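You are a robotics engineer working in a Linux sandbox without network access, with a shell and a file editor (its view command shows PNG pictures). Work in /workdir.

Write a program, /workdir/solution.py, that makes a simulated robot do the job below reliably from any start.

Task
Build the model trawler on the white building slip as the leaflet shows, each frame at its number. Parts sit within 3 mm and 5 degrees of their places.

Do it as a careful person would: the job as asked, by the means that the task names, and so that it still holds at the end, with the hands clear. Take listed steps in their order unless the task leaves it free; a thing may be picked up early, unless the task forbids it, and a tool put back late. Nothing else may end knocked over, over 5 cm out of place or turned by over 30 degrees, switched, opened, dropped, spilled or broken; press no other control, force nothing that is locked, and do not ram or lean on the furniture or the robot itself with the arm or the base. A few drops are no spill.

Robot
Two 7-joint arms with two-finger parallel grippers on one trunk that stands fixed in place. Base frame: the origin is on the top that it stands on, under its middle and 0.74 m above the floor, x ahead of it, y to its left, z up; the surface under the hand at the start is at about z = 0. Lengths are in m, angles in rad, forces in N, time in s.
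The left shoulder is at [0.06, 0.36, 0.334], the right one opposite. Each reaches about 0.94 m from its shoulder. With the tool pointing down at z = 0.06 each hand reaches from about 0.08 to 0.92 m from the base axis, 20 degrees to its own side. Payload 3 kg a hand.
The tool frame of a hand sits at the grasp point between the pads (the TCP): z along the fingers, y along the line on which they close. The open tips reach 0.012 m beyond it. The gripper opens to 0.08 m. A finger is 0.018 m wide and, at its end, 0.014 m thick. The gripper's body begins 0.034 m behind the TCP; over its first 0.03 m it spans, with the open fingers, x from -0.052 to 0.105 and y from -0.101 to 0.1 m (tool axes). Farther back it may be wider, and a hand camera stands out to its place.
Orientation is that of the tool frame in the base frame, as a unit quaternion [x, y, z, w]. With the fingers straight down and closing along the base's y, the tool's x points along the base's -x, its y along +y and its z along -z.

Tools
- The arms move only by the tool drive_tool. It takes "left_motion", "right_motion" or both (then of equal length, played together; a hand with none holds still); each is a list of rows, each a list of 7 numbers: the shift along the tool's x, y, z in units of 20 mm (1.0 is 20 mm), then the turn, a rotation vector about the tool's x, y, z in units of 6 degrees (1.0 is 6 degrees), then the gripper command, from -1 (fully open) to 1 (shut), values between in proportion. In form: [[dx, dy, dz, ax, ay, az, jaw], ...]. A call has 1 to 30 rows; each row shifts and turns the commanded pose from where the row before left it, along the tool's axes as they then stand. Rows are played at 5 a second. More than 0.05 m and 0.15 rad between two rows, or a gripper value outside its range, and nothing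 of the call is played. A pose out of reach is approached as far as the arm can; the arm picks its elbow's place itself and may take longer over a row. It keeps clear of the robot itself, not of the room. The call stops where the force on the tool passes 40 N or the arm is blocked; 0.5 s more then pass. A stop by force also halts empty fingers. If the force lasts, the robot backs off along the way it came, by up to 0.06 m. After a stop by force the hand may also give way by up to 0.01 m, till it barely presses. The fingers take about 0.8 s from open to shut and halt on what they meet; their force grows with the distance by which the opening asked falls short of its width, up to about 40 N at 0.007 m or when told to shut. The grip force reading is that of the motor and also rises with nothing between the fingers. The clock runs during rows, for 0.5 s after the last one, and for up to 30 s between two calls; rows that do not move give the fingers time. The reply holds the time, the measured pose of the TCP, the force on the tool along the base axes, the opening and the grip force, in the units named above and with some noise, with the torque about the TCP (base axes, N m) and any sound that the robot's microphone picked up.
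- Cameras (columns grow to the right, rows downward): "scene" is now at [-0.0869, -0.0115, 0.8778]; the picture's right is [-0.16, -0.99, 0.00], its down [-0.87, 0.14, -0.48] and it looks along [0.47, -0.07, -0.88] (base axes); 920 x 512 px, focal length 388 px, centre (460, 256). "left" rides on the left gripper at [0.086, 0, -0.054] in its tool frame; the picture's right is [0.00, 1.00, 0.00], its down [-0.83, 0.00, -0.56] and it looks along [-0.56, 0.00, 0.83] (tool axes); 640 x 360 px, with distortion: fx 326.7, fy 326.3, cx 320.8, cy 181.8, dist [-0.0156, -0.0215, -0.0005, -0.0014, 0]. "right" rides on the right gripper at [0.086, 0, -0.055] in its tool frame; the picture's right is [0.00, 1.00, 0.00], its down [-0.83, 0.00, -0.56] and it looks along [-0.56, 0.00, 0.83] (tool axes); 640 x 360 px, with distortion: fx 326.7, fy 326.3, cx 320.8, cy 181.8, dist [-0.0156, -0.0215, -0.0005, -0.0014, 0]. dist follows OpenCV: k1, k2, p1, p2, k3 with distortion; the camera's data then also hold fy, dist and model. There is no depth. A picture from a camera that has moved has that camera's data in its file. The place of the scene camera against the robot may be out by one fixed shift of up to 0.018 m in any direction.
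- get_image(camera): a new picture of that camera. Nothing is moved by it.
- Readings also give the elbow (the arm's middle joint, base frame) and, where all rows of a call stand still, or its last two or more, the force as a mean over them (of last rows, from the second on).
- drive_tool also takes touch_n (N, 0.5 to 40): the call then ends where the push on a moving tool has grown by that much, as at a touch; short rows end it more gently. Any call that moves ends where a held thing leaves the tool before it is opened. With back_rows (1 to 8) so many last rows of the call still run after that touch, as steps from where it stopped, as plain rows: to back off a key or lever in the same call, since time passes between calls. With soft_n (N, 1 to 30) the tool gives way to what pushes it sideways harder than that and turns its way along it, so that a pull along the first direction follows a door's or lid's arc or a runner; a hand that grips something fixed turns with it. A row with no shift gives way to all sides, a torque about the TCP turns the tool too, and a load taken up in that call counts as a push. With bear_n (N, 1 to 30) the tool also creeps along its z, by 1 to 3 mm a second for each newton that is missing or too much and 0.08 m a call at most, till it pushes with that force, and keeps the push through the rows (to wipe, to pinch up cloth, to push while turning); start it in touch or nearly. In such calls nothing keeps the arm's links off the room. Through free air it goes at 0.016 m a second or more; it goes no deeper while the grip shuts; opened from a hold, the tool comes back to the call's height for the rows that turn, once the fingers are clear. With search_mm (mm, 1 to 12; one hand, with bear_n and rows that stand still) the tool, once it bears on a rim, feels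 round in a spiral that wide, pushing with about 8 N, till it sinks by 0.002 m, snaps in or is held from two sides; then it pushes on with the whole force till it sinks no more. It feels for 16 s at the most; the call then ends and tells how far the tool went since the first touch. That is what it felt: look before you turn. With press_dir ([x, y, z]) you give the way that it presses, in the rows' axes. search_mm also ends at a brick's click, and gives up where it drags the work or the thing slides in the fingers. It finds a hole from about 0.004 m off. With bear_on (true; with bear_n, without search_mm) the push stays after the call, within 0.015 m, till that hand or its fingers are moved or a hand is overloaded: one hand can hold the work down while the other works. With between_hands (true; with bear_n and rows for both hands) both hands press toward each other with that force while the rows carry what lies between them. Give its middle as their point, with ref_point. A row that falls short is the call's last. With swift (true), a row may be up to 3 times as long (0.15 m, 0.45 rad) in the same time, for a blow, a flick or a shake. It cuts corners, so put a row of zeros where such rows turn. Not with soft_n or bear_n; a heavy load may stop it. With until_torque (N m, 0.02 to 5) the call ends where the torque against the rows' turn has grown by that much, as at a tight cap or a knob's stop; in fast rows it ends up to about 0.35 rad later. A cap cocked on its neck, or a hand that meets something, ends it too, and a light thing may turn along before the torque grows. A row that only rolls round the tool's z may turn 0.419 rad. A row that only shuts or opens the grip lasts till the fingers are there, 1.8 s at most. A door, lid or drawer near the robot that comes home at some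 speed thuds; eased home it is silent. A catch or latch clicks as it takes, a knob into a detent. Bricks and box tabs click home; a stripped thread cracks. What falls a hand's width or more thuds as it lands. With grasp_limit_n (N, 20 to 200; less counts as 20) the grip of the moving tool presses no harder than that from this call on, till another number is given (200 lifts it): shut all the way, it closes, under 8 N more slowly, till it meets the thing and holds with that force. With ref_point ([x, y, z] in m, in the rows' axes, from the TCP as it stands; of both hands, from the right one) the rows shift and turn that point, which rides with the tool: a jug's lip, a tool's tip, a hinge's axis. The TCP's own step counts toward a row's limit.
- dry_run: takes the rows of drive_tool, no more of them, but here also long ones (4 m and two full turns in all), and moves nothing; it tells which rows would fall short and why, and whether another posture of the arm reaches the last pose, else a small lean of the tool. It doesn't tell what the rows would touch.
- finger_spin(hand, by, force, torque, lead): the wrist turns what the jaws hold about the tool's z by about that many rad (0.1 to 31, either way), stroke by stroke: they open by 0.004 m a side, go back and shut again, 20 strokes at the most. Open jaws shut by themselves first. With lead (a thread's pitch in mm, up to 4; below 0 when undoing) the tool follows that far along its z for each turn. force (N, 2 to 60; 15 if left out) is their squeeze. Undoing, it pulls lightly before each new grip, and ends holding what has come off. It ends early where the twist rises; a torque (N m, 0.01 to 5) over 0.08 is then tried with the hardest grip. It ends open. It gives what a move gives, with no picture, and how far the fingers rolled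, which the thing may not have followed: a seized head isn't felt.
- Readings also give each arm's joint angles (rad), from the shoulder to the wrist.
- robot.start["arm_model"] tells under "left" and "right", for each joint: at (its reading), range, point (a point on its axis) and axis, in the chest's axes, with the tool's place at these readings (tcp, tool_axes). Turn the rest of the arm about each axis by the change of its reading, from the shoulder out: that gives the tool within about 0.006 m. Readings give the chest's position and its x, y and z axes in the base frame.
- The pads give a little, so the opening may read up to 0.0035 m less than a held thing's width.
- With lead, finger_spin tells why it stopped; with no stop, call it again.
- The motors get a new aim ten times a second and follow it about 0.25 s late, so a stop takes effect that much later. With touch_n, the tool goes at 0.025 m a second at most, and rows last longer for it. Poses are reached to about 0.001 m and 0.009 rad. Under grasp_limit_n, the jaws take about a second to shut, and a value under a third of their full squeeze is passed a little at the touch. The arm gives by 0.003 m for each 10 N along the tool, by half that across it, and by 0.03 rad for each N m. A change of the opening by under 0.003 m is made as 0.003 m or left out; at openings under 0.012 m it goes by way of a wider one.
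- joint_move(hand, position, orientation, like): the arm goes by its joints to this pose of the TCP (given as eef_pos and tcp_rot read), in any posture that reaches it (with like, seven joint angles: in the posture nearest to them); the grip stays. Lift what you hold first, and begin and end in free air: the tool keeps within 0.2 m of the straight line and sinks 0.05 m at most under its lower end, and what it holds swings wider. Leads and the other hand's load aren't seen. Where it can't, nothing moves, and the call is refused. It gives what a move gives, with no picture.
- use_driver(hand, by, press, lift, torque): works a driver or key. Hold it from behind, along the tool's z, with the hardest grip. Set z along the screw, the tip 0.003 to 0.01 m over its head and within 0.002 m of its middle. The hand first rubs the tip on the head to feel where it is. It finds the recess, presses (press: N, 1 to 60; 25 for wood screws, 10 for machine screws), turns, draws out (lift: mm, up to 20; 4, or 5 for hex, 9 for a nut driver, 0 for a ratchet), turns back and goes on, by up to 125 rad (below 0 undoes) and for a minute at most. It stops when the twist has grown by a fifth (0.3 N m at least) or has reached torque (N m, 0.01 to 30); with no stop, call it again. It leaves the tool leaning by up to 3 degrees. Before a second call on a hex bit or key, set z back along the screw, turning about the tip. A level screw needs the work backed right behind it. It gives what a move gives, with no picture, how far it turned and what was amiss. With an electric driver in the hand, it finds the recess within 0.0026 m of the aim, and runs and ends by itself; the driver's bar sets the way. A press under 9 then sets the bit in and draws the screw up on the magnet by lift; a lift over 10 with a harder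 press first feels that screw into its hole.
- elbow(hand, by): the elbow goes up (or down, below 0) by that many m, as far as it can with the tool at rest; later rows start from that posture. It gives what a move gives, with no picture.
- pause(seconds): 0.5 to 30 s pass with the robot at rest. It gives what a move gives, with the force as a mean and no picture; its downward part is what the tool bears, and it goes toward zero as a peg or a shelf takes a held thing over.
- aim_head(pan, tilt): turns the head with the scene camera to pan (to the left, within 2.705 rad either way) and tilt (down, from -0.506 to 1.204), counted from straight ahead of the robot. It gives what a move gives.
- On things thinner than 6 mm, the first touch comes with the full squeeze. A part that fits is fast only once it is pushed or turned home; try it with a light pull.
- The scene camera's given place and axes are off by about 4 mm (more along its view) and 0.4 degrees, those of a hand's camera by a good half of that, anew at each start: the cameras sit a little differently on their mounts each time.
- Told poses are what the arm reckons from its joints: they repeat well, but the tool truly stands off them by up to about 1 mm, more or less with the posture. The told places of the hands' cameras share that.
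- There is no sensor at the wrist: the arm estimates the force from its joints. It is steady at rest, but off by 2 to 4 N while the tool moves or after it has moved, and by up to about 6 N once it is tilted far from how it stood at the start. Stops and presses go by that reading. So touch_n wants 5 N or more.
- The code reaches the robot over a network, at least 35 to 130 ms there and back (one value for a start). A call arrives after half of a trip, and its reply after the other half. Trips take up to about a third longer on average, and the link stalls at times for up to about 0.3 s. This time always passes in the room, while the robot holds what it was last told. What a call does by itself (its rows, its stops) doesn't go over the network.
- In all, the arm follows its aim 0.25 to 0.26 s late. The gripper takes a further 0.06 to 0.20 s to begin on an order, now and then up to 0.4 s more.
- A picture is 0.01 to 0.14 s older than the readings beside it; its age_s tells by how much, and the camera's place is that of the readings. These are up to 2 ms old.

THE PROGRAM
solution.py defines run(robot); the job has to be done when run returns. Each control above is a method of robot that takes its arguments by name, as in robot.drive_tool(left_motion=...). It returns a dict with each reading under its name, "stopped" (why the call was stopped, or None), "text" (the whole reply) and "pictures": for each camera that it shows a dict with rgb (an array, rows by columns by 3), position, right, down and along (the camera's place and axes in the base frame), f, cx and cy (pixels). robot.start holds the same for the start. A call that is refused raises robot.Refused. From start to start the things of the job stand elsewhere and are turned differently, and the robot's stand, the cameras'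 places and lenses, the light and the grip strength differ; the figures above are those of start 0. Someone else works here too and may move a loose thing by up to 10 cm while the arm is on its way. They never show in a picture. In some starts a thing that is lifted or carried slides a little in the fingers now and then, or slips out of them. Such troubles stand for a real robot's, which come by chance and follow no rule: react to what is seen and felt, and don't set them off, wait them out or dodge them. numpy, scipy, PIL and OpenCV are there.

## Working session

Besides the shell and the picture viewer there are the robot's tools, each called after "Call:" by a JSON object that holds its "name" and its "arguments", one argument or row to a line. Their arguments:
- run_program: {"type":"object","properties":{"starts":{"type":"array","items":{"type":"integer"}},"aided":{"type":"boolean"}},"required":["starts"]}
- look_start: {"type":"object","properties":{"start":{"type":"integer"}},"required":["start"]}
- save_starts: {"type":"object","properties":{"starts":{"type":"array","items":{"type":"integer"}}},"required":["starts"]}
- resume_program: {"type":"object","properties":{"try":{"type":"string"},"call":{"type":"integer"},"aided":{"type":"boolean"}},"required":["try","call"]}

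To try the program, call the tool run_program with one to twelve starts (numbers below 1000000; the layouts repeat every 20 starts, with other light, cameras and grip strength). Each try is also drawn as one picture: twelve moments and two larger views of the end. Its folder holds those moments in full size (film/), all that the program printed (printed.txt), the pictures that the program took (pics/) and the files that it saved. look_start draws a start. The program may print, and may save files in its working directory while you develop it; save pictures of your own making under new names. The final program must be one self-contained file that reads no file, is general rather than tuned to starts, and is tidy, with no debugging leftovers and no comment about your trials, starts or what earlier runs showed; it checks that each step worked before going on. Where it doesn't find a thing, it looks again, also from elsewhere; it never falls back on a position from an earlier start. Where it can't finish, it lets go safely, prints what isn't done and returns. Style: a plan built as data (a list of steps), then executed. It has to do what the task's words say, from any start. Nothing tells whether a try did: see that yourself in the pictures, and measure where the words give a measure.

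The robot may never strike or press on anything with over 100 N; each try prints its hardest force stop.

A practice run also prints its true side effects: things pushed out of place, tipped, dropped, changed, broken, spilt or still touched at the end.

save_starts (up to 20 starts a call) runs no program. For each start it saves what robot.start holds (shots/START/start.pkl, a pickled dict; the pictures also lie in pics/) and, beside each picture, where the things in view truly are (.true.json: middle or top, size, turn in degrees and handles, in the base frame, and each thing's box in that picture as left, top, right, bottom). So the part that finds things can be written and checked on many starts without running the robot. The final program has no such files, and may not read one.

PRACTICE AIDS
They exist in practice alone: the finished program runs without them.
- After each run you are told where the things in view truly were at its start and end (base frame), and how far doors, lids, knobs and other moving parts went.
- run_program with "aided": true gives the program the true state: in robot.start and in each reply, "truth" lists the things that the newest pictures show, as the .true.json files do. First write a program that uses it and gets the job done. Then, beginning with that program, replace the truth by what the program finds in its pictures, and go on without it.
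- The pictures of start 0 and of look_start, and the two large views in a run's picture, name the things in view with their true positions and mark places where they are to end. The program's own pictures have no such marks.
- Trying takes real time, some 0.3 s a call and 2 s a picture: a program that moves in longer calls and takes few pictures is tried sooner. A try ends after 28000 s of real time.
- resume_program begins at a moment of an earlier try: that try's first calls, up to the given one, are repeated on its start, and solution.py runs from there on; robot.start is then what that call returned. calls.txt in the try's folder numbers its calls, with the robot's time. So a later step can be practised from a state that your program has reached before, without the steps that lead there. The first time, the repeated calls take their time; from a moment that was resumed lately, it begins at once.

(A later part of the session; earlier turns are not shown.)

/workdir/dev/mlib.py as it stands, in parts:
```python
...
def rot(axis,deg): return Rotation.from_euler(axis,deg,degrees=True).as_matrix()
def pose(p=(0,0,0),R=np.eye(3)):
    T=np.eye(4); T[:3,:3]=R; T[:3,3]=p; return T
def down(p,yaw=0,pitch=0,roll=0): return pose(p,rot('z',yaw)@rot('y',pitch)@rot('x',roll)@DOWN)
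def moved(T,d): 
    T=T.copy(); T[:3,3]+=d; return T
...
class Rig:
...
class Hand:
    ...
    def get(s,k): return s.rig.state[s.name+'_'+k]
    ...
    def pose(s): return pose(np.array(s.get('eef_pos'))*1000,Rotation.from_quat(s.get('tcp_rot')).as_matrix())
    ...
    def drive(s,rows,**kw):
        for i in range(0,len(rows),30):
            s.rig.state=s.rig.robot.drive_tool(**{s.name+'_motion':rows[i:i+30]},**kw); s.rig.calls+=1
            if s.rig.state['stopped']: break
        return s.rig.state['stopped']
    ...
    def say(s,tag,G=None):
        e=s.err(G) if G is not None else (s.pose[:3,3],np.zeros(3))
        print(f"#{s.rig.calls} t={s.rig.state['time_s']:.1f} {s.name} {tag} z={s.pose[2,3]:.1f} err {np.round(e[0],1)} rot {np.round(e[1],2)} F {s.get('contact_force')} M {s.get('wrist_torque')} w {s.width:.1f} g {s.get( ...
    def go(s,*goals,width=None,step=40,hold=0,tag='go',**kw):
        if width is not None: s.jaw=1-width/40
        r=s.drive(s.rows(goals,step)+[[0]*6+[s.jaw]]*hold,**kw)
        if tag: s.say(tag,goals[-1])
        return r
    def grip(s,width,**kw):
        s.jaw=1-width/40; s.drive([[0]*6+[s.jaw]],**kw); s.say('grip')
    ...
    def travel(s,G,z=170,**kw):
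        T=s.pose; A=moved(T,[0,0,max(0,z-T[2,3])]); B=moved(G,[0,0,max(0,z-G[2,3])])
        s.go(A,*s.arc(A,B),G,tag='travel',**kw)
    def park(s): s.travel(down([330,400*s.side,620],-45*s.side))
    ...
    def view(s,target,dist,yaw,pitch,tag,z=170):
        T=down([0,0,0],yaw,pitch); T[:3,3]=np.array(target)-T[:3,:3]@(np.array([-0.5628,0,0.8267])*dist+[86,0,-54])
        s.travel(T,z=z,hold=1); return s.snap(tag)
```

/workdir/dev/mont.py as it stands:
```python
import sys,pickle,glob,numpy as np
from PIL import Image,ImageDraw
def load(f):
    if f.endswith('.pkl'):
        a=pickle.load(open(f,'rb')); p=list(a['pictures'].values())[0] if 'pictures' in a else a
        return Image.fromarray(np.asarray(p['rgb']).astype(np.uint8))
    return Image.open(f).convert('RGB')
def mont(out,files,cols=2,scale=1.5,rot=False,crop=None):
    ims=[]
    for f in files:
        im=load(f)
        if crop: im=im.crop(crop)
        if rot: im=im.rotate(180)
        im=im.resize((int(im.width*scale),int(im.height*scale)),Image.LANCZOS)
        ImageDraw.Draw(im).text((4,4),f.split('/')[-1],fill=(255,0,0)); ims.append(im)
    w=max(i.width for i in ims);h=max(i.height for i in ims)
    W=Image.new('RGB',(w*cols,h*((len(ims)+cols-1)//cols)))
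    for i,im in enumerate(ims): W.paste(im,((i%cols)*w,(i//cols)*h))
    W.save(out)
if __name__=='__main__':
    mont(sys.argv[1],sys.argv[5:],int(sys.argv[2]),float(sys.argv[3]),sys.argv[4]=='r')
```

```bash
cd /workdir; cut -c1-200 runs/008_start1/printed.txt | sed 's/stop stopped in/STOP/' | head -80; cd dev; R=../runs/008_start1; python3 mont.py a.png 3 1 r $(ls $R/*.pkl | head -15); python3 mont.py b.png 3 1 r $(ls $R/*.pkl | tail -n +16)
```

```text
#1 t=305.4 right travel z=619.7 err [ 0.3 -0.3 -0.3] rot [ 0.11  0.04 -0.08] F [-0.3, 0.3, -0.4] M [-0.12, 0.24, -0.22] w 23.6 g 0.1 stop None
#2 t=309.6 left travel z=72.6 err [-0.5  0.   0.1] rot [-0.24  0.08  0.16] F [0.6, -1.0, 1.3] M [0.05, 0.16, 0.12] w 23.6 g 0.0 stop None
#4 t=310.9 left go z=32.9 err [ 0.9 -0.1  0.4] rot [-0.08  0.08 -0.32] F [0.4, -0.5, 1.7] M [0.03, 0.21, 0.2] w 23.6 g 0.0 stop None
#5 t=312.0 left grip z=32.7 err [ 217.8 -105.    32.7] rot [0. 0. 0.] F [-0.3, -1.0, 1.7] M [0.15, 0.26, 0.26] w 4.1 g 22.9 stop None
#7 t=313.3 left lift z=52.3 err [-0.6 -0.2 -0.2] rot [ 0.16 -0.32  0.16] F [1.5, -1.5, 1.4] M [0.14, 0.3, 0.14] w 4.1 g 23.0 stop None
#8 t=316.2 left travel z=111.5 err [ 1.1 -0.7  0. ] rot [ 0.16  0.16 -0.  ] F [-0.7, -0.2, 1.5] M [-0.09, 0.01, 0.16] w 4.1 g 23.2 stop None
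#10 t=317.5 left near z=105.5 err [-0.3  0.   0. ] rot [0.16 0.16 0.16] F [1.7, 0.5, 0.0] M [-0.14, 0.34, 0.05] w 4.1 g 23.6 stop None
#11 t=319.0 left down z=92.6 err [0.8 0.  0.6] rot [-0.32 -0.16 -0.4 ] F [2.6, 0.6, 4.9] M [-0.12, 0.3, 0.24] w 4.1 g 23.3 stop None
#13 t=320.3 left go z=99.1 err [-0.3 -0.4 -0.9] rot [0.16 0.16 0.16] F [0.8, -0.6, 1.0] M [-0.01, 0.28, 0.28] w 4.1 g 22.9 stop None
#14 t=321.3 left grip z=99.0 err [378.1  49.6  99. ] rot [0. 0. 0.] F [0.8, -0.7, 1.0] M [-0.01, 0.28, 0.27] w 16.0 g 0.1 stop None
#15 t=322.4 left go z=143.8 err [-0.6  1.1  0.3] rot [-0.24 -0.08  0.16] F [-0.8, 0.5, -1.2] M [0.04, 0.03, 0.17] w 16.0 g 0.1 stop None
#17 t=327.0 left travel z=621.4 err [ 0.1 -1.8  1.4] rot [ 0.11 -0.04 -0.03] F [2.1, 0.4, 0.2] M [0.06, 0.36, 0.11] w 16.0 g 0.0 stop None
#19 t=334.3 right travel z=72.1 err [ 0.4 -0.3 -0.4] rot [-0.08 -0.08 -0.32] F [0.9, 0.8, 0.8] M [-0.1, 0.31, -0.1] w 23.6 g 0.0 stop None
#21 t=335.6 right go z=32.6 err [-0.3  0.4  0.1] rot [-0.08 -0.08  0.32] F [1.7, 0.0, 0.2] M [0.04, 0.26, -0.12] w 23.6 g 0.0 stop None
#22 t=336.8 right grip z=32.5 err [217.2 165.2  32.5] rot [0. 0. 0.] F [1.7, 0.1, 0.1] M [0.04, 0.24, -0.12] w 4.1 g 23.2 stop None
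#24 t=338.0 right lift z=52.4 err [-0.1 -0.2 -0.1] rot [-0.   -0.16  0.32] F [0.8, 0.5, -3.7] M [-0.07, 0.07, -0.09] w 4.1 g 23.0 stop None
#25 t=340.6 right travel z=110.8 err [ 0.2 -1.1 -0.7] rot [ 0.08  0.24 -0.16] F [0.7, 0.3, -0.3] M [0.0, 0.22, 0.22] w 4.1 g 23.0 stop None
#27 t=341.4 right near z=105.0 err [-0.7  0.9 -0.5] rot [ 0.08  0.24 -0.16] F [1.3, 1.0, 0.8] M [-0.05, 0.11, 0.09] w 4.1 g 23.3 stop None
#28 t=342.7 right down z=103.0 err [ 0.5  1.1 11. ] rot [ 0.16 -0.    0.16] F [0.4, 0.3, -1.6] M [0.05, 0.38, -0.05] w 4.1 g 23.1 STOP row 4 (right hand): the force on the tool changed by a
#29 t=360.5 right search z=90.7 err [-2.9 -5.3 -2.8] rot [ 0.24 -0.24  0.16] F [-1.5, 1.3, 8.0] M [-0.17, 0.26, -0.22] w 4.1 g 23.1 stop None
#31 t=361.9 right go z=96.3 err [ 0.5 -1.6 -3.7] rot [-0.24  0.08 -0.08] F [0.7, 0.3, -1.9] M [-0.03, 0.1, -0.14] w 4.1 g 22.9 stop None
#32 t=362.9 right grip z=96.3 err [336.9  48.4  96.3] rot [0. 0. 0.] F [0.4, 0.1, -1.7] M [-0.02, 0.1, -0.13] w 16.0 g 0.0 stop None
#33 t=364.1 right go z=143.9 err [-0.4 -1.   0.4] rot [-0.24  0.08 -0.08] F [0.4, -0.6, -2.3] M [0.05, 0.24, -0.17] w 16.0 g 0.0 stop None
#35 t=368.1 right travel z=91.4 err [ 0.5  0.4 -0.1] rot [ 0.11 -0.11 -0.11] F [0.4, 1.6, 0.7] M [-0.16, 0.13, 0.07] w 33.0 g 0.1 stop None
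#37 t=369.4 right go z=49.1 err [-0.9  0.8 -0.4] rot [ 0.11 -0.11 -0.11] F [0.2, -0.6, -0.7] M [0.12, 0.13, -0.01] w 33.0 g 0.0 stop None
#39 t=371.2 right go z=40.1 err [0.8 0.5 1.6] rot [0.   0.34 0.23] F [1.0, 1.3, 1.1] M [-0.09, 0.23, -0.09] w 33.0 g 0.3 STOP row 4 (right hand): the force on the tool changed by as much as
#40 t=372.0 right go z=40.9 err [-0.9 -0.8 -0.2] rot [-0.11 -0.    0.  ] F [0.5, 1.2, -0.3] M [-0.11, 0.22, -0.12] w 33.0 g 0.0 stop None
#41 t=373.0 right grip z=40.9 err [475.2  73.5  40.9] rot [0. 0. 0.] F [0.3, 0.9, 0.4] M [-0.09, 0.19, -0.13] w 23.0 g 23.0 stop None
#43 t=374.2 right lift z=61.5 err [0.8 0.  0.6] rot [0. 0. 0.] F [0.4, -0.1, -2.6] M [-0.11, 0.17, -0.02] w 23.0 g 22.7 stop None
#44 t=376.6 right travel z=130.6 err [-0.5  0.1 -0.3] rot [0.   0.11 0.23] F [-0.6, 0.7, 0.5] M [-0.08, -0.03, -0.25] w 23.0 g 22.5 stop None
#46 t=377.5 right near z=125.8 err [ 0.4  0.5 -0.1] rot [ 0.11  0.   -0.34] F [0.8, 0.3, -0.2] M [-0.06, 0.3, 0.05] w 23.0 g 23.0 stop None
#47 t=378.7 right down z=123.7 err [0.5 0.8 8.3] rot [ 0.    0.   -0.34] F [0.0, 0.3, 0.2] M [-0.13, 0.23, -0.18] w 23.0 g 23.3 STOP row 3 (right hand): the force on the tool changed by as 
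#48 t=389.0 right search z=116.4 err [ 3.7 -0.3 -0.5] rot [-0.23  0.69 -0.34] F [-0.7, 0.7, 0.0] M [-0.24, 0.21, -0.08] w 23.0 g 22.8 STOP row 2 (right hand): it sank and bears again, or is
#50 t=390.1 right grip z=116.5 err [361.2  49.2 116.5] rot [0. 0. 0.] F [-0.4, -1.2, -0.4] M [-0.03, 0.17, -0.13] w 32.5 g 0.1 stop None
#51 t=391.2 right go z=166.8 err [-0.4  0.5 -0.1] rot [ 0.   -0.11  0.  ] F [1.7, 0.1, -3.0] M [0.0, 0.42, 0.0] w 33.0 g 0.1 stop None
#53 t=394.1 right travel z=78.9 err [ 0.1 -0.3 -0.1] rot [0.   0.   0.11] F [0.5, 0.1, -0.4] M [-0.01, 0.03, -0.03] w 47.9 g 0.0 stop None
#55 t=395.3 right go z=36.9 err [-0.1  0.8 -0.1] rot [0.   0.   0.11] F [-0.6, -0.7, 0.1] M [0.03, 0.01, 0.09] w 47.9 g 0.0 stop None
#57 t=396.7 right go z=34.0 err [ 0.6 -0.2  5. ] rot [0.   0.23 0.  ] F [-1.0, 1.1, 0.4] M [0.01, 0.2, -0.16] w 47.9 g 0.0 STOP row 3 (right hand): the force on the tool changed by as much 
#58 t=398.1 right grip z=34.4 err [475.8 -79.7  34.4] rot [0. 0. 0.] F [0.2, 1.0, 1.0] M [-0.12, 0.44, -0.06] w 37.1 g 22.8 stop None
#60 t=399.4 right lift z=54.1 err [-0.3 -0.3 -0.3] rot [-0.23 -0.23  0.  ] F [1.3, 2.4, -2.9] M [-0.22, 0.31, -0.25] w 37.1 g 23.0 stop None
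#61 t=401.8 right travel z=124.4 err [-0.3 -0.2 -0. ] rot [ 0.23  0.11 -0.11] F [-1.4, 1.3, -2.3] M [0.03, -0.02, -0.11] w 37.1 g 22.5 stop None
#63 t=402.6 right near z=119.5 err [0.5 0.4 0.1] rot [ 0.11  0.11 -0.11] F [0.0, 0.8, -0.4] M [-0.14, -0.12, -0.08] w 37.1 g 22.5 stop None
#64 t=403.8 right down z=117.1 err [0.2 0.1 8.2] rot [ 0.23  0.11 -0.23] F [1.1, 1.3, 0.9] M [-0.17, 0.16, 0.0] w 37.1 g 22.5 STOP row 3 (right hand): the force on the tool changed by as mu
#65 t=412.7 right search z=109.9 err [ 2.7 -1.7 -0.5] rot [ 0.23  0.34 -0.11] F [0.7, 0.5, 2.1] M [0.18, 0.12, -0.05] w 37.1 g 22.9 STOP row 2 (right hand): it sank and bears again, or is h
#67 t=413.7 right grip z=109.7 err [360.  -66.3 109.7] rot [0. 0. 0.] F [0.3, 0.8, 0.9] M [-0.15, 0.13, 0.0] w 47.9 g 0.2 stop None
#68 t=414.9 right go z=160.1 err [ 0.1  0.1 -0.3] rot [-0.11  0.    0.  ] F [0.2, 0.8, -4.1] M [-0.02, 0.1, -0.05] w 47.9 g 0.1 stop None
#70 t=417.9 right travel z=110.8 err [ 0.3  0.1 -0.2] rot [ 0.06  0.15 -0.2 ] F [0.5, 0.5, 0.5] M [-0.11, 0.21, -0.09] w 55.9 g 0.1 stop None
#72 t=419.6 right go z=41.7 err [0.6 0.3 0.7] rot [0.16 0.2  0.31] F [0.5, 1.3, 0.3] M [-0.26, 0.14, -0.11] w 55.9 g 0.0 stop None
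#73 t=421.3 right grip z=41.5 err [ 502.6 -277.    41.5] rot [0. 0. 0.] F [0.8, 1.9, 0.3] M [-0.04, 0.35, -0.07] w 39.3 g 22.8 stop None
#75 t=425.5 right travel z=148.0 err [-0.1  0.7 -1. ] rot [-0.08  0.08 -0.16] F [-0.4, 2.7, 0.1] M [-0.33, -0.01, 0.01] w 39.3 g 23.2 stop None
#77 t=426.4 right near z=143.4 err [ 0.4 -0.2  0.4] rot [-0.08  0.08  0.32] F [0.4, 1.6, 0.8] M [-0.05, 0.24, -0.1] w 39.3 g 22.7 stop None
#78 t=427.6 right down z=142.0 err [0.6 0.1 8.5] rot [-0.08 -0.08  0.16] F [0.3, 1.0, -0.9] M [-0.05, 0.23, 0.06] w 39.3 g 22.9 STOP row 3 (right hand): the force on the tool changed by as 
#79 t=437.1 right search z=135.3 err [2.7 0.7 0.3] rot [0.65 1.3  0.32] F [-0.6, 0.6, -0.3] M [-0.13, 0.2, 0.06] w 39.3 g 23.3 STOP row 2 (right hand): it sank and bears again, or is held f
#81 t=438.1 right grip z=135.2 err [360.1  50.7 135.2] rot [0. 0. 0.] F [-0.4, 0.8, -1.4] M [-0.14, 0.19, 0.1] w 56.3 g 0.1 stop None
#82 t=439.3 right go z=185.1 err [-0.3 -0.2  0.1] rot [-0.08 -0.24  0.  ] F [0.5, 0.5, -1.2] M [-0.05, 0.05, -0.09] w 56.3 g 0.0 stop None
#84 t=443.4 right travel z=121.5 err [ 0.5  0.2 -0.5] rot [-0.11  0.11  0.  ] F [0.7, 0.1, -0.7] M [0.1, 0.05, -0.08] w 30.3 g 0.1 stop None
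#86 t=444.8 right go z=71.7 err [-0.4  0.3 -0.3] rot [-0.11  0.23  0.  ] F [0.8, 0.0, -1.8] M [0.03, 0.14, 0.2] w 30.3 g 0.0 stop None
#87 t=446.0 right grip z=71.8 err [ 486.9 -325.    71.8] rot [0. 0. 0.] F [0.9, -0.1, -1.6] M [0.02, 0.14, 0.2] w 8.7 g 22.7 stop None
#89 t=449.5 right travel z=173.4 err [-0.6 -0.3  0.4] rot [ 0.23  0.11 -0.11] F [0.5, 0.5, 1.0] M [-0.05, 0.03, 0.08] w 8.7 g 22.8 stop None
#91 t=450.3 right near z=167.2 err [0.5 0.1 0.2] rot [ 0.23  0.11 -0.11] F [0.5, 0.8, -0.4] M [-0.04, 0.14, 0.05] w 8.7 g 23.3 stop None
#92 t=451.4 right down z=166.9 err [ 0.4  0.4 17.4] rot [0.   0.   0.11] F [-0.3, 0.3, -1.1] M [0.17, 0.1, -0.07] w 8.7 g 23.2 STOP row 3 (right hand): the force on the tool changed by as m
#93 t=466.0 right search z=142.6 err [ 3.2 -3.5 -8.4] rot [-0.69  0.34  1.03] F [-0.9, 1.7, 0.3] M [-0.22, 0.05, 0.01] w 8.7 g 23.3 STOP row 2 (right hand): it sank and bears again, or is h
#95 t=467.1 right grip z=143.3 err [ 360.6 -118.5  143.3] rot [0. 0. 0.] F [-0.1, 1.5, -1.3] M [-0.01, 0.17, -0.13] w 29.8 g 0.1 stop None
#96 t=468.3 right go z=211.1 err [-0.6  0.1  0.1] rot [ 0.11 -0.23  0.11] F [0.6, -0.4, -1.1] M [0.03, 0.19, -0.12] w 29.8 g 0.0 stop None
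#98 t=470.5 right travel z=248.3 err [0.3 0.1 0.3] rot [-0.12  0.02  0.1 ] F [2.2, 0.3, -1.0] M [0.06, 0.4, -0.02] w 29.8 g 0.1 stop None
#100 t=475.0 right travel z=618.4 err [-0.8 -1.  -1.6] rot [ 0.41 -0.08 -0.23] F [0.9, 1.5, -0.6] M [-0.12, 0.18, -0.2] w 29.8 g 0.0 stop None
```

View /workdir/dev/a.png

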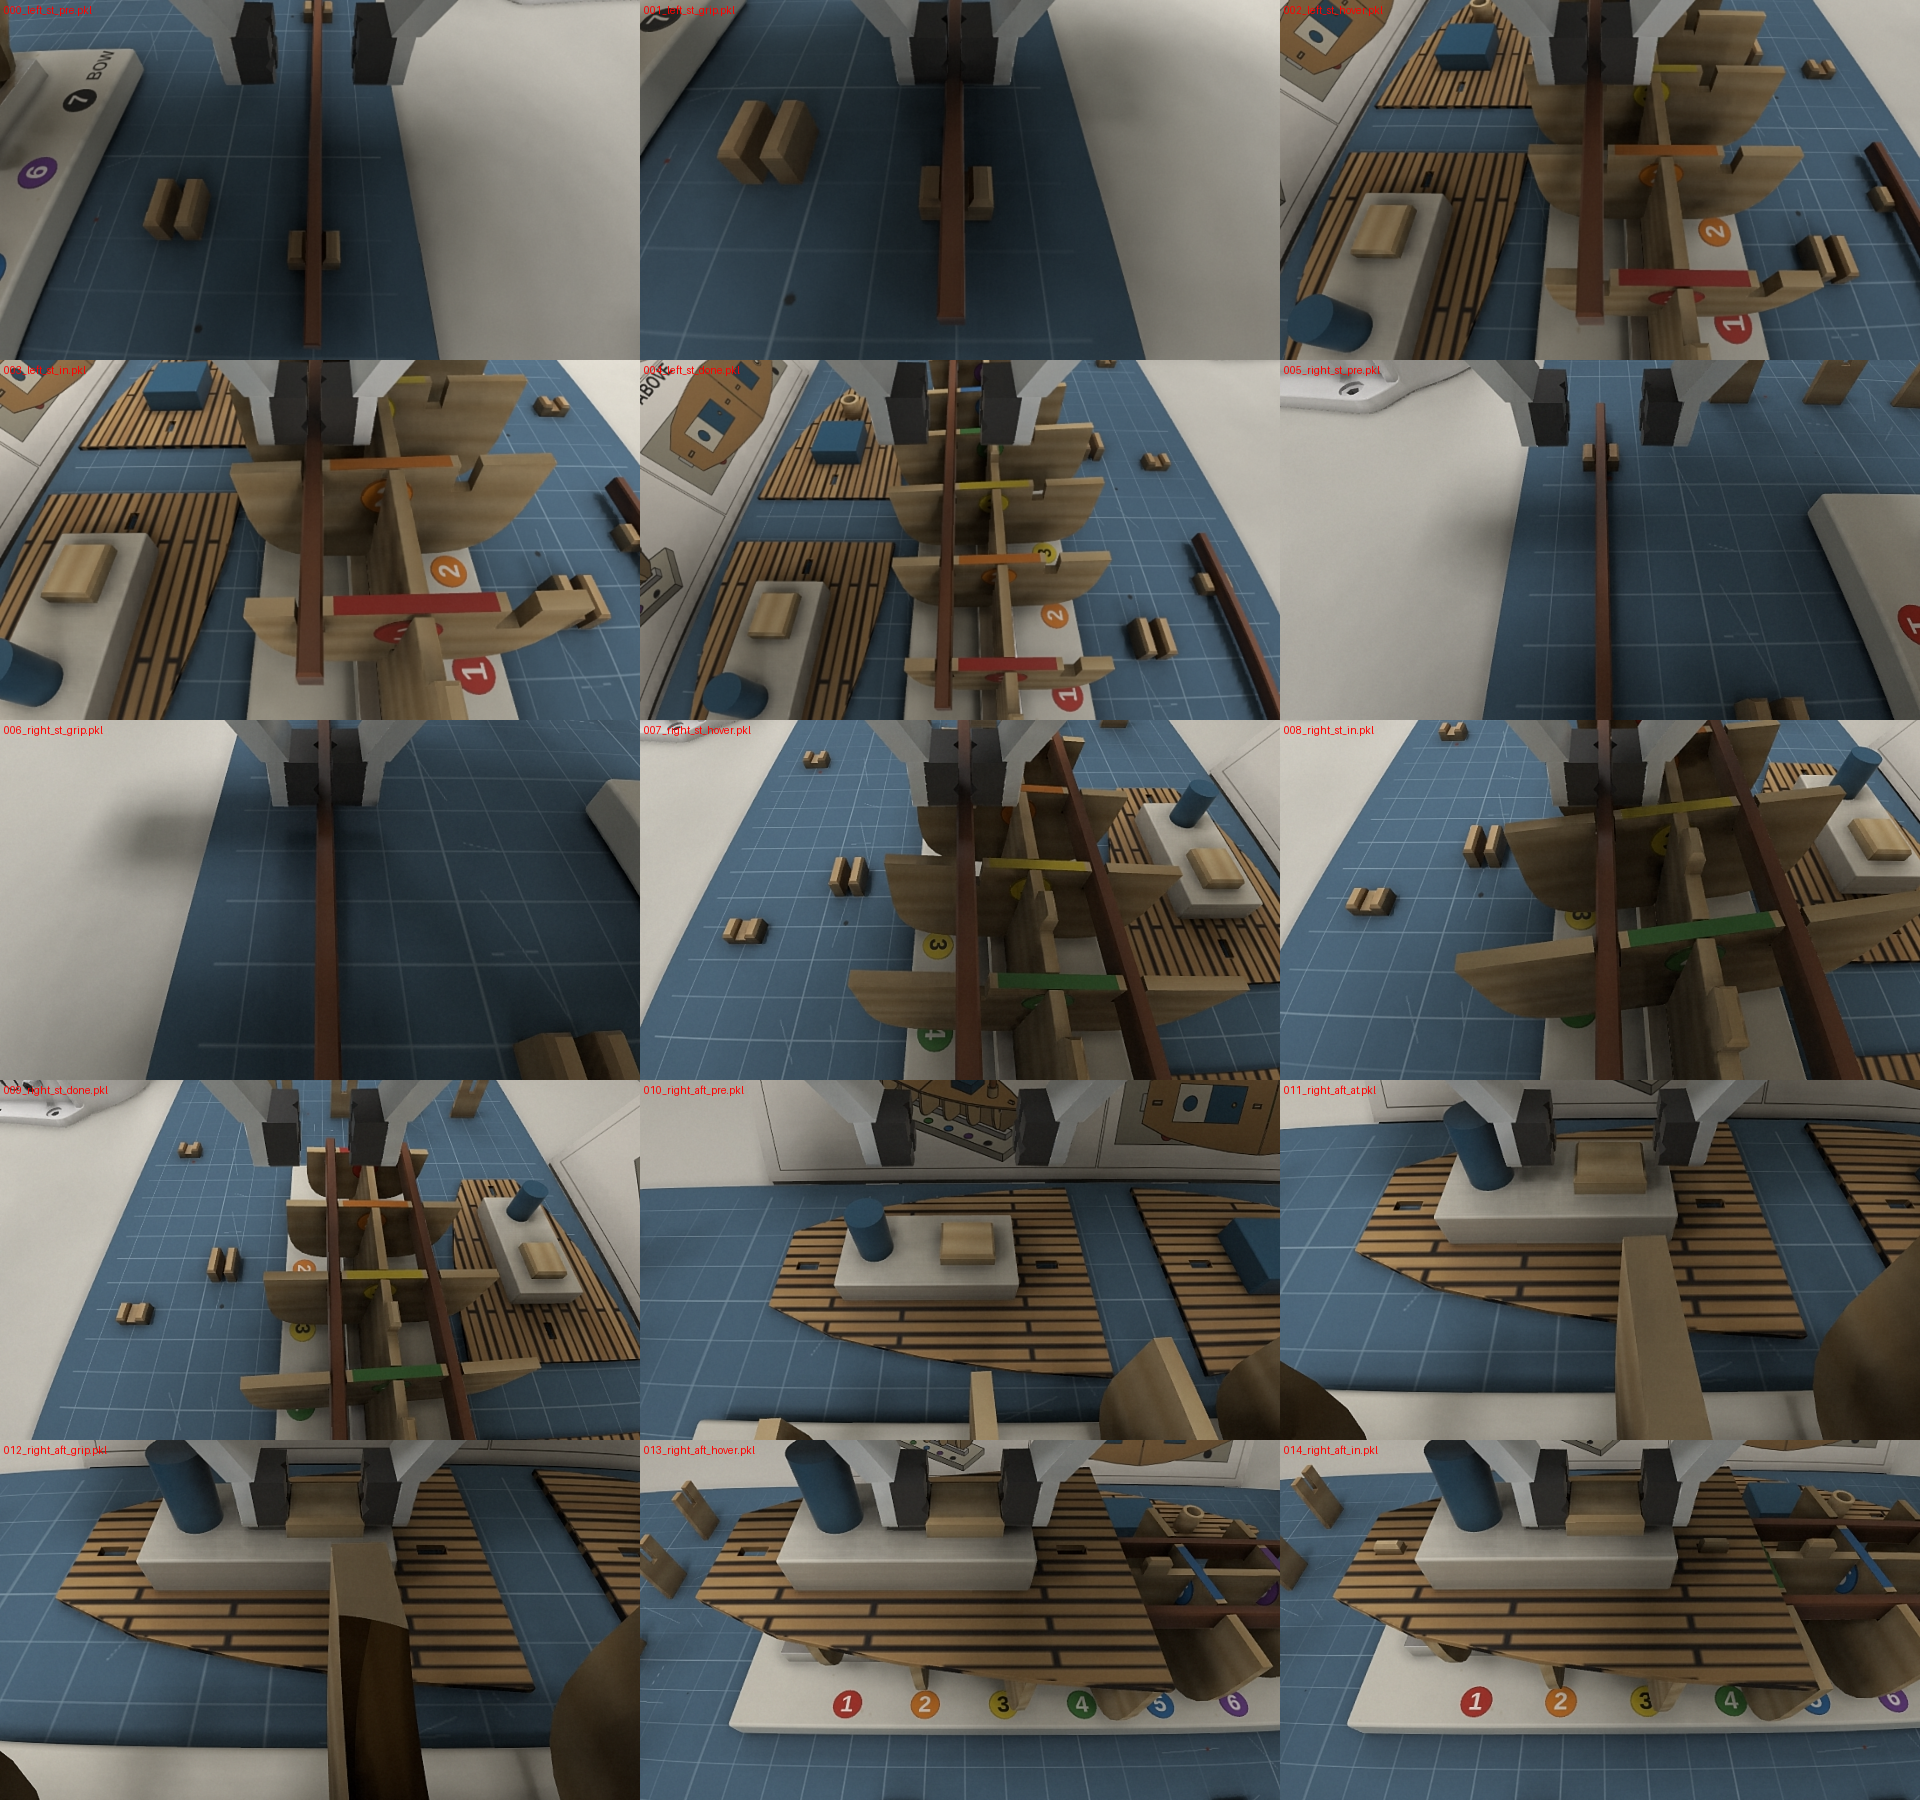

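View /workdir/dev/b.png

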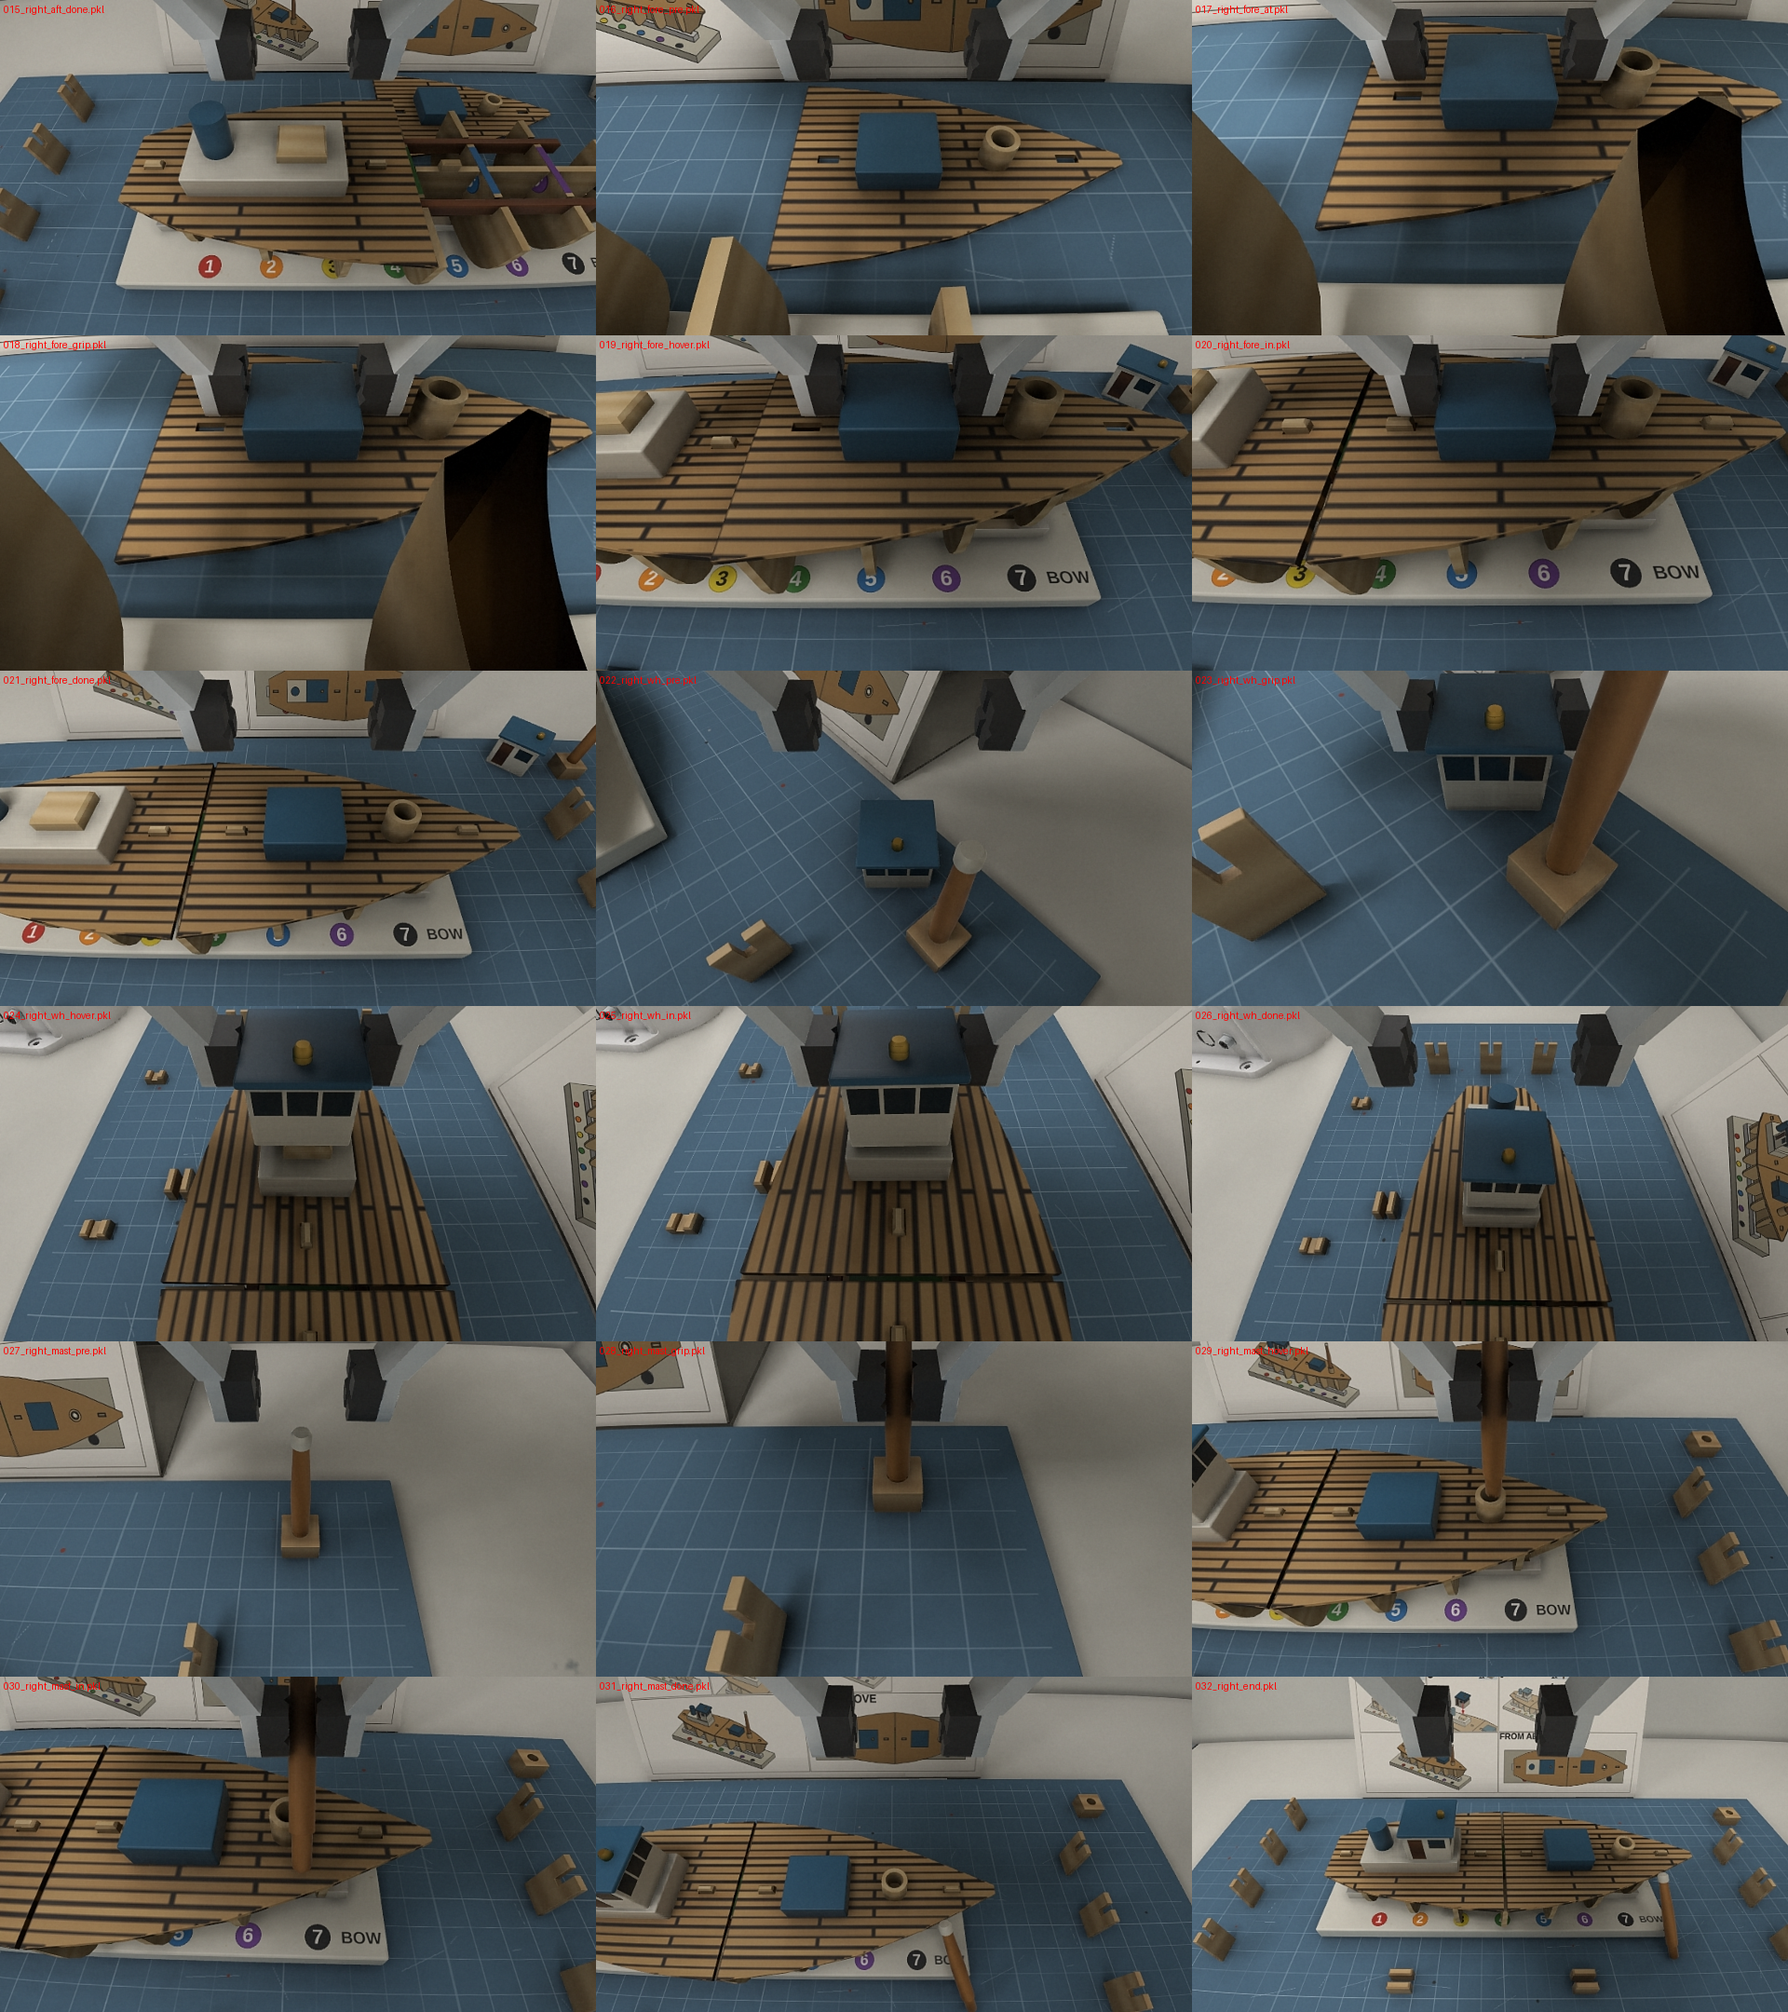

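```bash
cd /workdir/dev && cat > e7.py <<'EOF'
X0=357.35
SIZES={1:(68,36),2:(86,44),3:(100,48),4:(108,48),5:(94,48),6:(76,48),7:(44,46)}
K={}
def note(a):
    seen={}
    for t in a.get('truth',[]) if isinstance(a.get('truth'),list) else a.get('truth',{}).get('things',[]):
        n=t['name']; c=np.array(t['centre'])*1000
        if n=='hull frame': n='f%d'%min(SIZES,key=lambda k:abs(SIZES[k][0]-1000*max(t['size'][:2]))+abs(SIZES[k][1]-1000*t['size'][2]))
        if n=='brown stringer':
            known=[k for k in ('s0','s1') if k in K]
            n=min(known,key=lambda k:np.linalg.norm(K[k][0]-c)) if len(known)==2 else ('s0' if c[1]<K.get('building slip',[[0,0,0]])[0][1] else 's1')
        seen[n]=(c,t['yaw'],t['tilt'])
    K.update(seen); return seen
def snap(h,tag): return note(h.snap(tag))
def insert(h,G,depth,how):
    h.go(moved(G,[0,0,depth+2]),step=10,tag=None)
    h.go(moved(G,[0,0,-1.5]),step=3,touch_n=6,tag='down')
    offs=[(0.8,0),(-0.8,0),(0,0.8),(0,-0.8),(1.6,0),(-1.6,0)]
    for i in range(6):
        z=h.pose[2,3]-G[2,3]
        if z<1.8: break
        if how=='search' and i<2:
            h.drive([[0]*6+[h.jaw]]*2,bear_n=6,search_mm=1.5+i); h.say('search',G)
        else:
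            d=offs[i]; h.go(moved(G,[*d,z+3]),step=10,tag=None)
            h.go(moved(G,[*d,-1.5]),step=3,touch_n=6,tag='retry%s'%(d,))
    return h.pose[2,3]-G[2,3]<1.8
def run(robot):
    g=Rig(robot); L,R=g.left,g.right; used=[L]
    pickle.dump(robot.start,open('start.pk','wb'))
    def use(h):
        if used[0] is not h: used[0].park()
        used[0]=h; return h
    def hand(p): 
        return min((L,R),key=lambda h:(lambda r:r+(1000 if r<300 else 0))(np.hypot(*(np.array(p[:2])-h.sh))))
    R.park()
    for h,s in ((L,-1),(R,1)):
        use(h)
        for y,yaw,pitch in ((300,90,20),(130,0,25)):
            note(h.view([370,-s*y,10],360,s*yaw,pitch,'over'))
        YC=round(K['building slip'][0][1]/50)*50 if 'building slip' in K else 0
        for yaw,pitch,y,d in [(0,10,0,200),(90,34,0,250),(90,0,0,200),(180,20,0,220)]:
            note(h.view([340,YC+y,26],d,s*yaw,pitch,'cal'))
    K0=dict(K); print({k:(v[0].tolist(),v[1],v[2]) for k,v in K.items()})
    def lean():
        return 0.
    def job(name,h,P,G,w,up,depth,how,z,after=0,hover=8,ow=None):
        use(h)
        h.travel(moved(P,[0,0,up]),z=max(z,170),width=w,hold=1); s=snap(h,name+'_pre')
        c0=K[name][0]
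        if np.linalg.norm(c0-K0[name][0])>2.5:
            print('!!MOVED',name,K0[name],K[name]); 
            D=pose(c0)@pose(R=rot('z',K[name][1]-K0[name][1]))@pose(-K0[name][0]); P=D@P
            h.go(moved(P,[0,0,up]),hold=1); snap(h,name+'_pre2')
        h.go(moved(P,[0,0,8]),step=15,tag=None); h.go(P,step=4,touch_n=8); h.grip(0); P1=h.pose
        def inhand(tag):
            s=snap(h,name+'_'+tag)
            if name not in s: print('!!UNSEEN',name,tag,h.width); return None
            d=(np.linalg.inv(h.pose)@np.r_[s[name][0],1]-np.linalg.inv(P1)@np.r_[c0,1])[:3]
            if np.linalg.norm(d)>1.6 or abs(s[name][2]-K0[name][2])>1: print('!!SLID',name,tag,np.round(d,1),s[name],h.width,h.get('grip_force'))
            return d
        h.go(moved(P1,[0,0,42]),step=8,tag='lift')
        if h.width<2: print('!!DROP lift',name); inhand('drop'); h.go(moved(P1,[0,0,100]),width=60); snap(h,name+'_drop2'); return
        h.travel(moved(G,[0,0,depth+hover]),z=z,hold=1); d=inhand('hover')
        if h.width<2: print('!!DROP carry',name,K[name]); h.go(moved(h.pose,[0,0,100]),width=60); snap(h,name+'_drop2'); print(K[name]); return
        if d is not None and np.linalg.norm(d)>1.6: G=moved(G,-G[:3,:3]@d)
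        ok=insert(h,G,depth,how)
        if not ok: print('!!FAILED',name); snap(h,name+'_fail')
        T=h.pose; T[:2,3]=G[:2,3]; T[:3,:3]=G[:3,:3]; h.go(moved(T,[0,0,after+0.3]),step=3,tag='centre')
        h.grip(ow or w); h.go(moved(G,[0,0,50]),hold=1,tag=None); snap(h,name+'_done'); print(name,K[name],'keel',K['plywood keel'])
    h=hand([X0-88,YC]); yaw=-90*h.side
    job('plywood keel',h,down([X0-88,YC-8,58],yaw),down([X0,YC-8,74],yaw),30,45,10,'search',120)
    fr={1:(0,260),2:(-60,-280),3:(120,260),4:(60,-280),5:(-60,260),6:(0,-280),7:(60,260)}
    for k in sorted(fr,key=lambda k:hand([X0+fr[k][0],YC+fr[k][1]]) is not used[0]):
        x,y=fr[k]; h=hand([X0+x,YC+y]); yaw=-90*h.side
        P=down([X0+x,YC+y,57.5],yaw); G=down([X0,YC+150-40*k,83.5],yaw-90)
        job('f%d'%k,h,moved(P,-14*P[:3,0]),moved(G,-14*G[:3,0]),30,35,SIZES[k][1],'search',165,ow=22)
    for n,y,v in (('s0',-145,21),('s1',125,-21)):
        h=hand([X0-140,YC+y+40]); yaw=-90*h.side
        job(n,h,down([X0-140,YC+y+40,32.5],yaw),down([X0+v,YC+50,93],yaw),24,40,10,'peck',140,after=6,ow=16)
    for name,y,u,z,w,pitch in (('aft deck',73.8,-50,41,33,8),('fore deck',-79.7,64.5,30,48,14)):
        h=used[0]
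        job(name,h,down([X0+118,YC+y,z],0,pitch),down([X0,YC-u,z+76],0,pitch),w,50,7,'peck',160)
    c,yaw,tilt=K['trawler wheelhouse']; K0['trawler wheelhouse']=K['trawler wheelhouse']
    use(R); R.view(c,200,60,10,'wh_a',z=200); R.view(c,200,130,10,'wh_b',z=200)
    m=K['trawler mast'][0]
    if tilt<3 and np.linalg.norm(m[:2]-c[:2])>115:
        t=0 if -60<yaw<120 else 180
        job('trawler wheelhouse',R,down([c[0],c[1],c[2]+12],yaw+t),down([X0,YC+50,135],(t-90) if t else -90),56,70,7,'peck',190)
    if np.linalg.norm(m[:2]-K['trawler wheelhouse'][0][:2])>45:
        job('trawler mast',R,down([X0+130,YC-325,72],90),down([X0,YC-115,151],90),26,50,14,'peck',200)
    R.view([X0,YC,100],260,0,0,'end',z=230); R.park()
EOF
cat mlib.py e7.py > ../solution.py; python3 - <<'EOF'
import pickle
a=pickle.load(open('/workdir/runs/008_start1/002_left_st_hover.pkl','rb')); print(type(a['truth']),a['truth'][:2]); print('truth' in a['state'])
EOF
```

```text
<class 'list'> [{'name': 'plywood keel', 'centre': [0.357, -0.017, 0.06], 'size': [0.315, 0.004, 0.067], 'yaw': -90.0, 'tilt': 0, 'foot_top_z': [0.026, 0.093]}, {'name': 'hull frame', 'centre': [0.357, 0.11, 0.068], 'size': [0.004, 0.068, 0.036], 'yaw': -90.0, 'tilt': 0, 'foot_top_z': [0.05, 0.086]}]
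True
```

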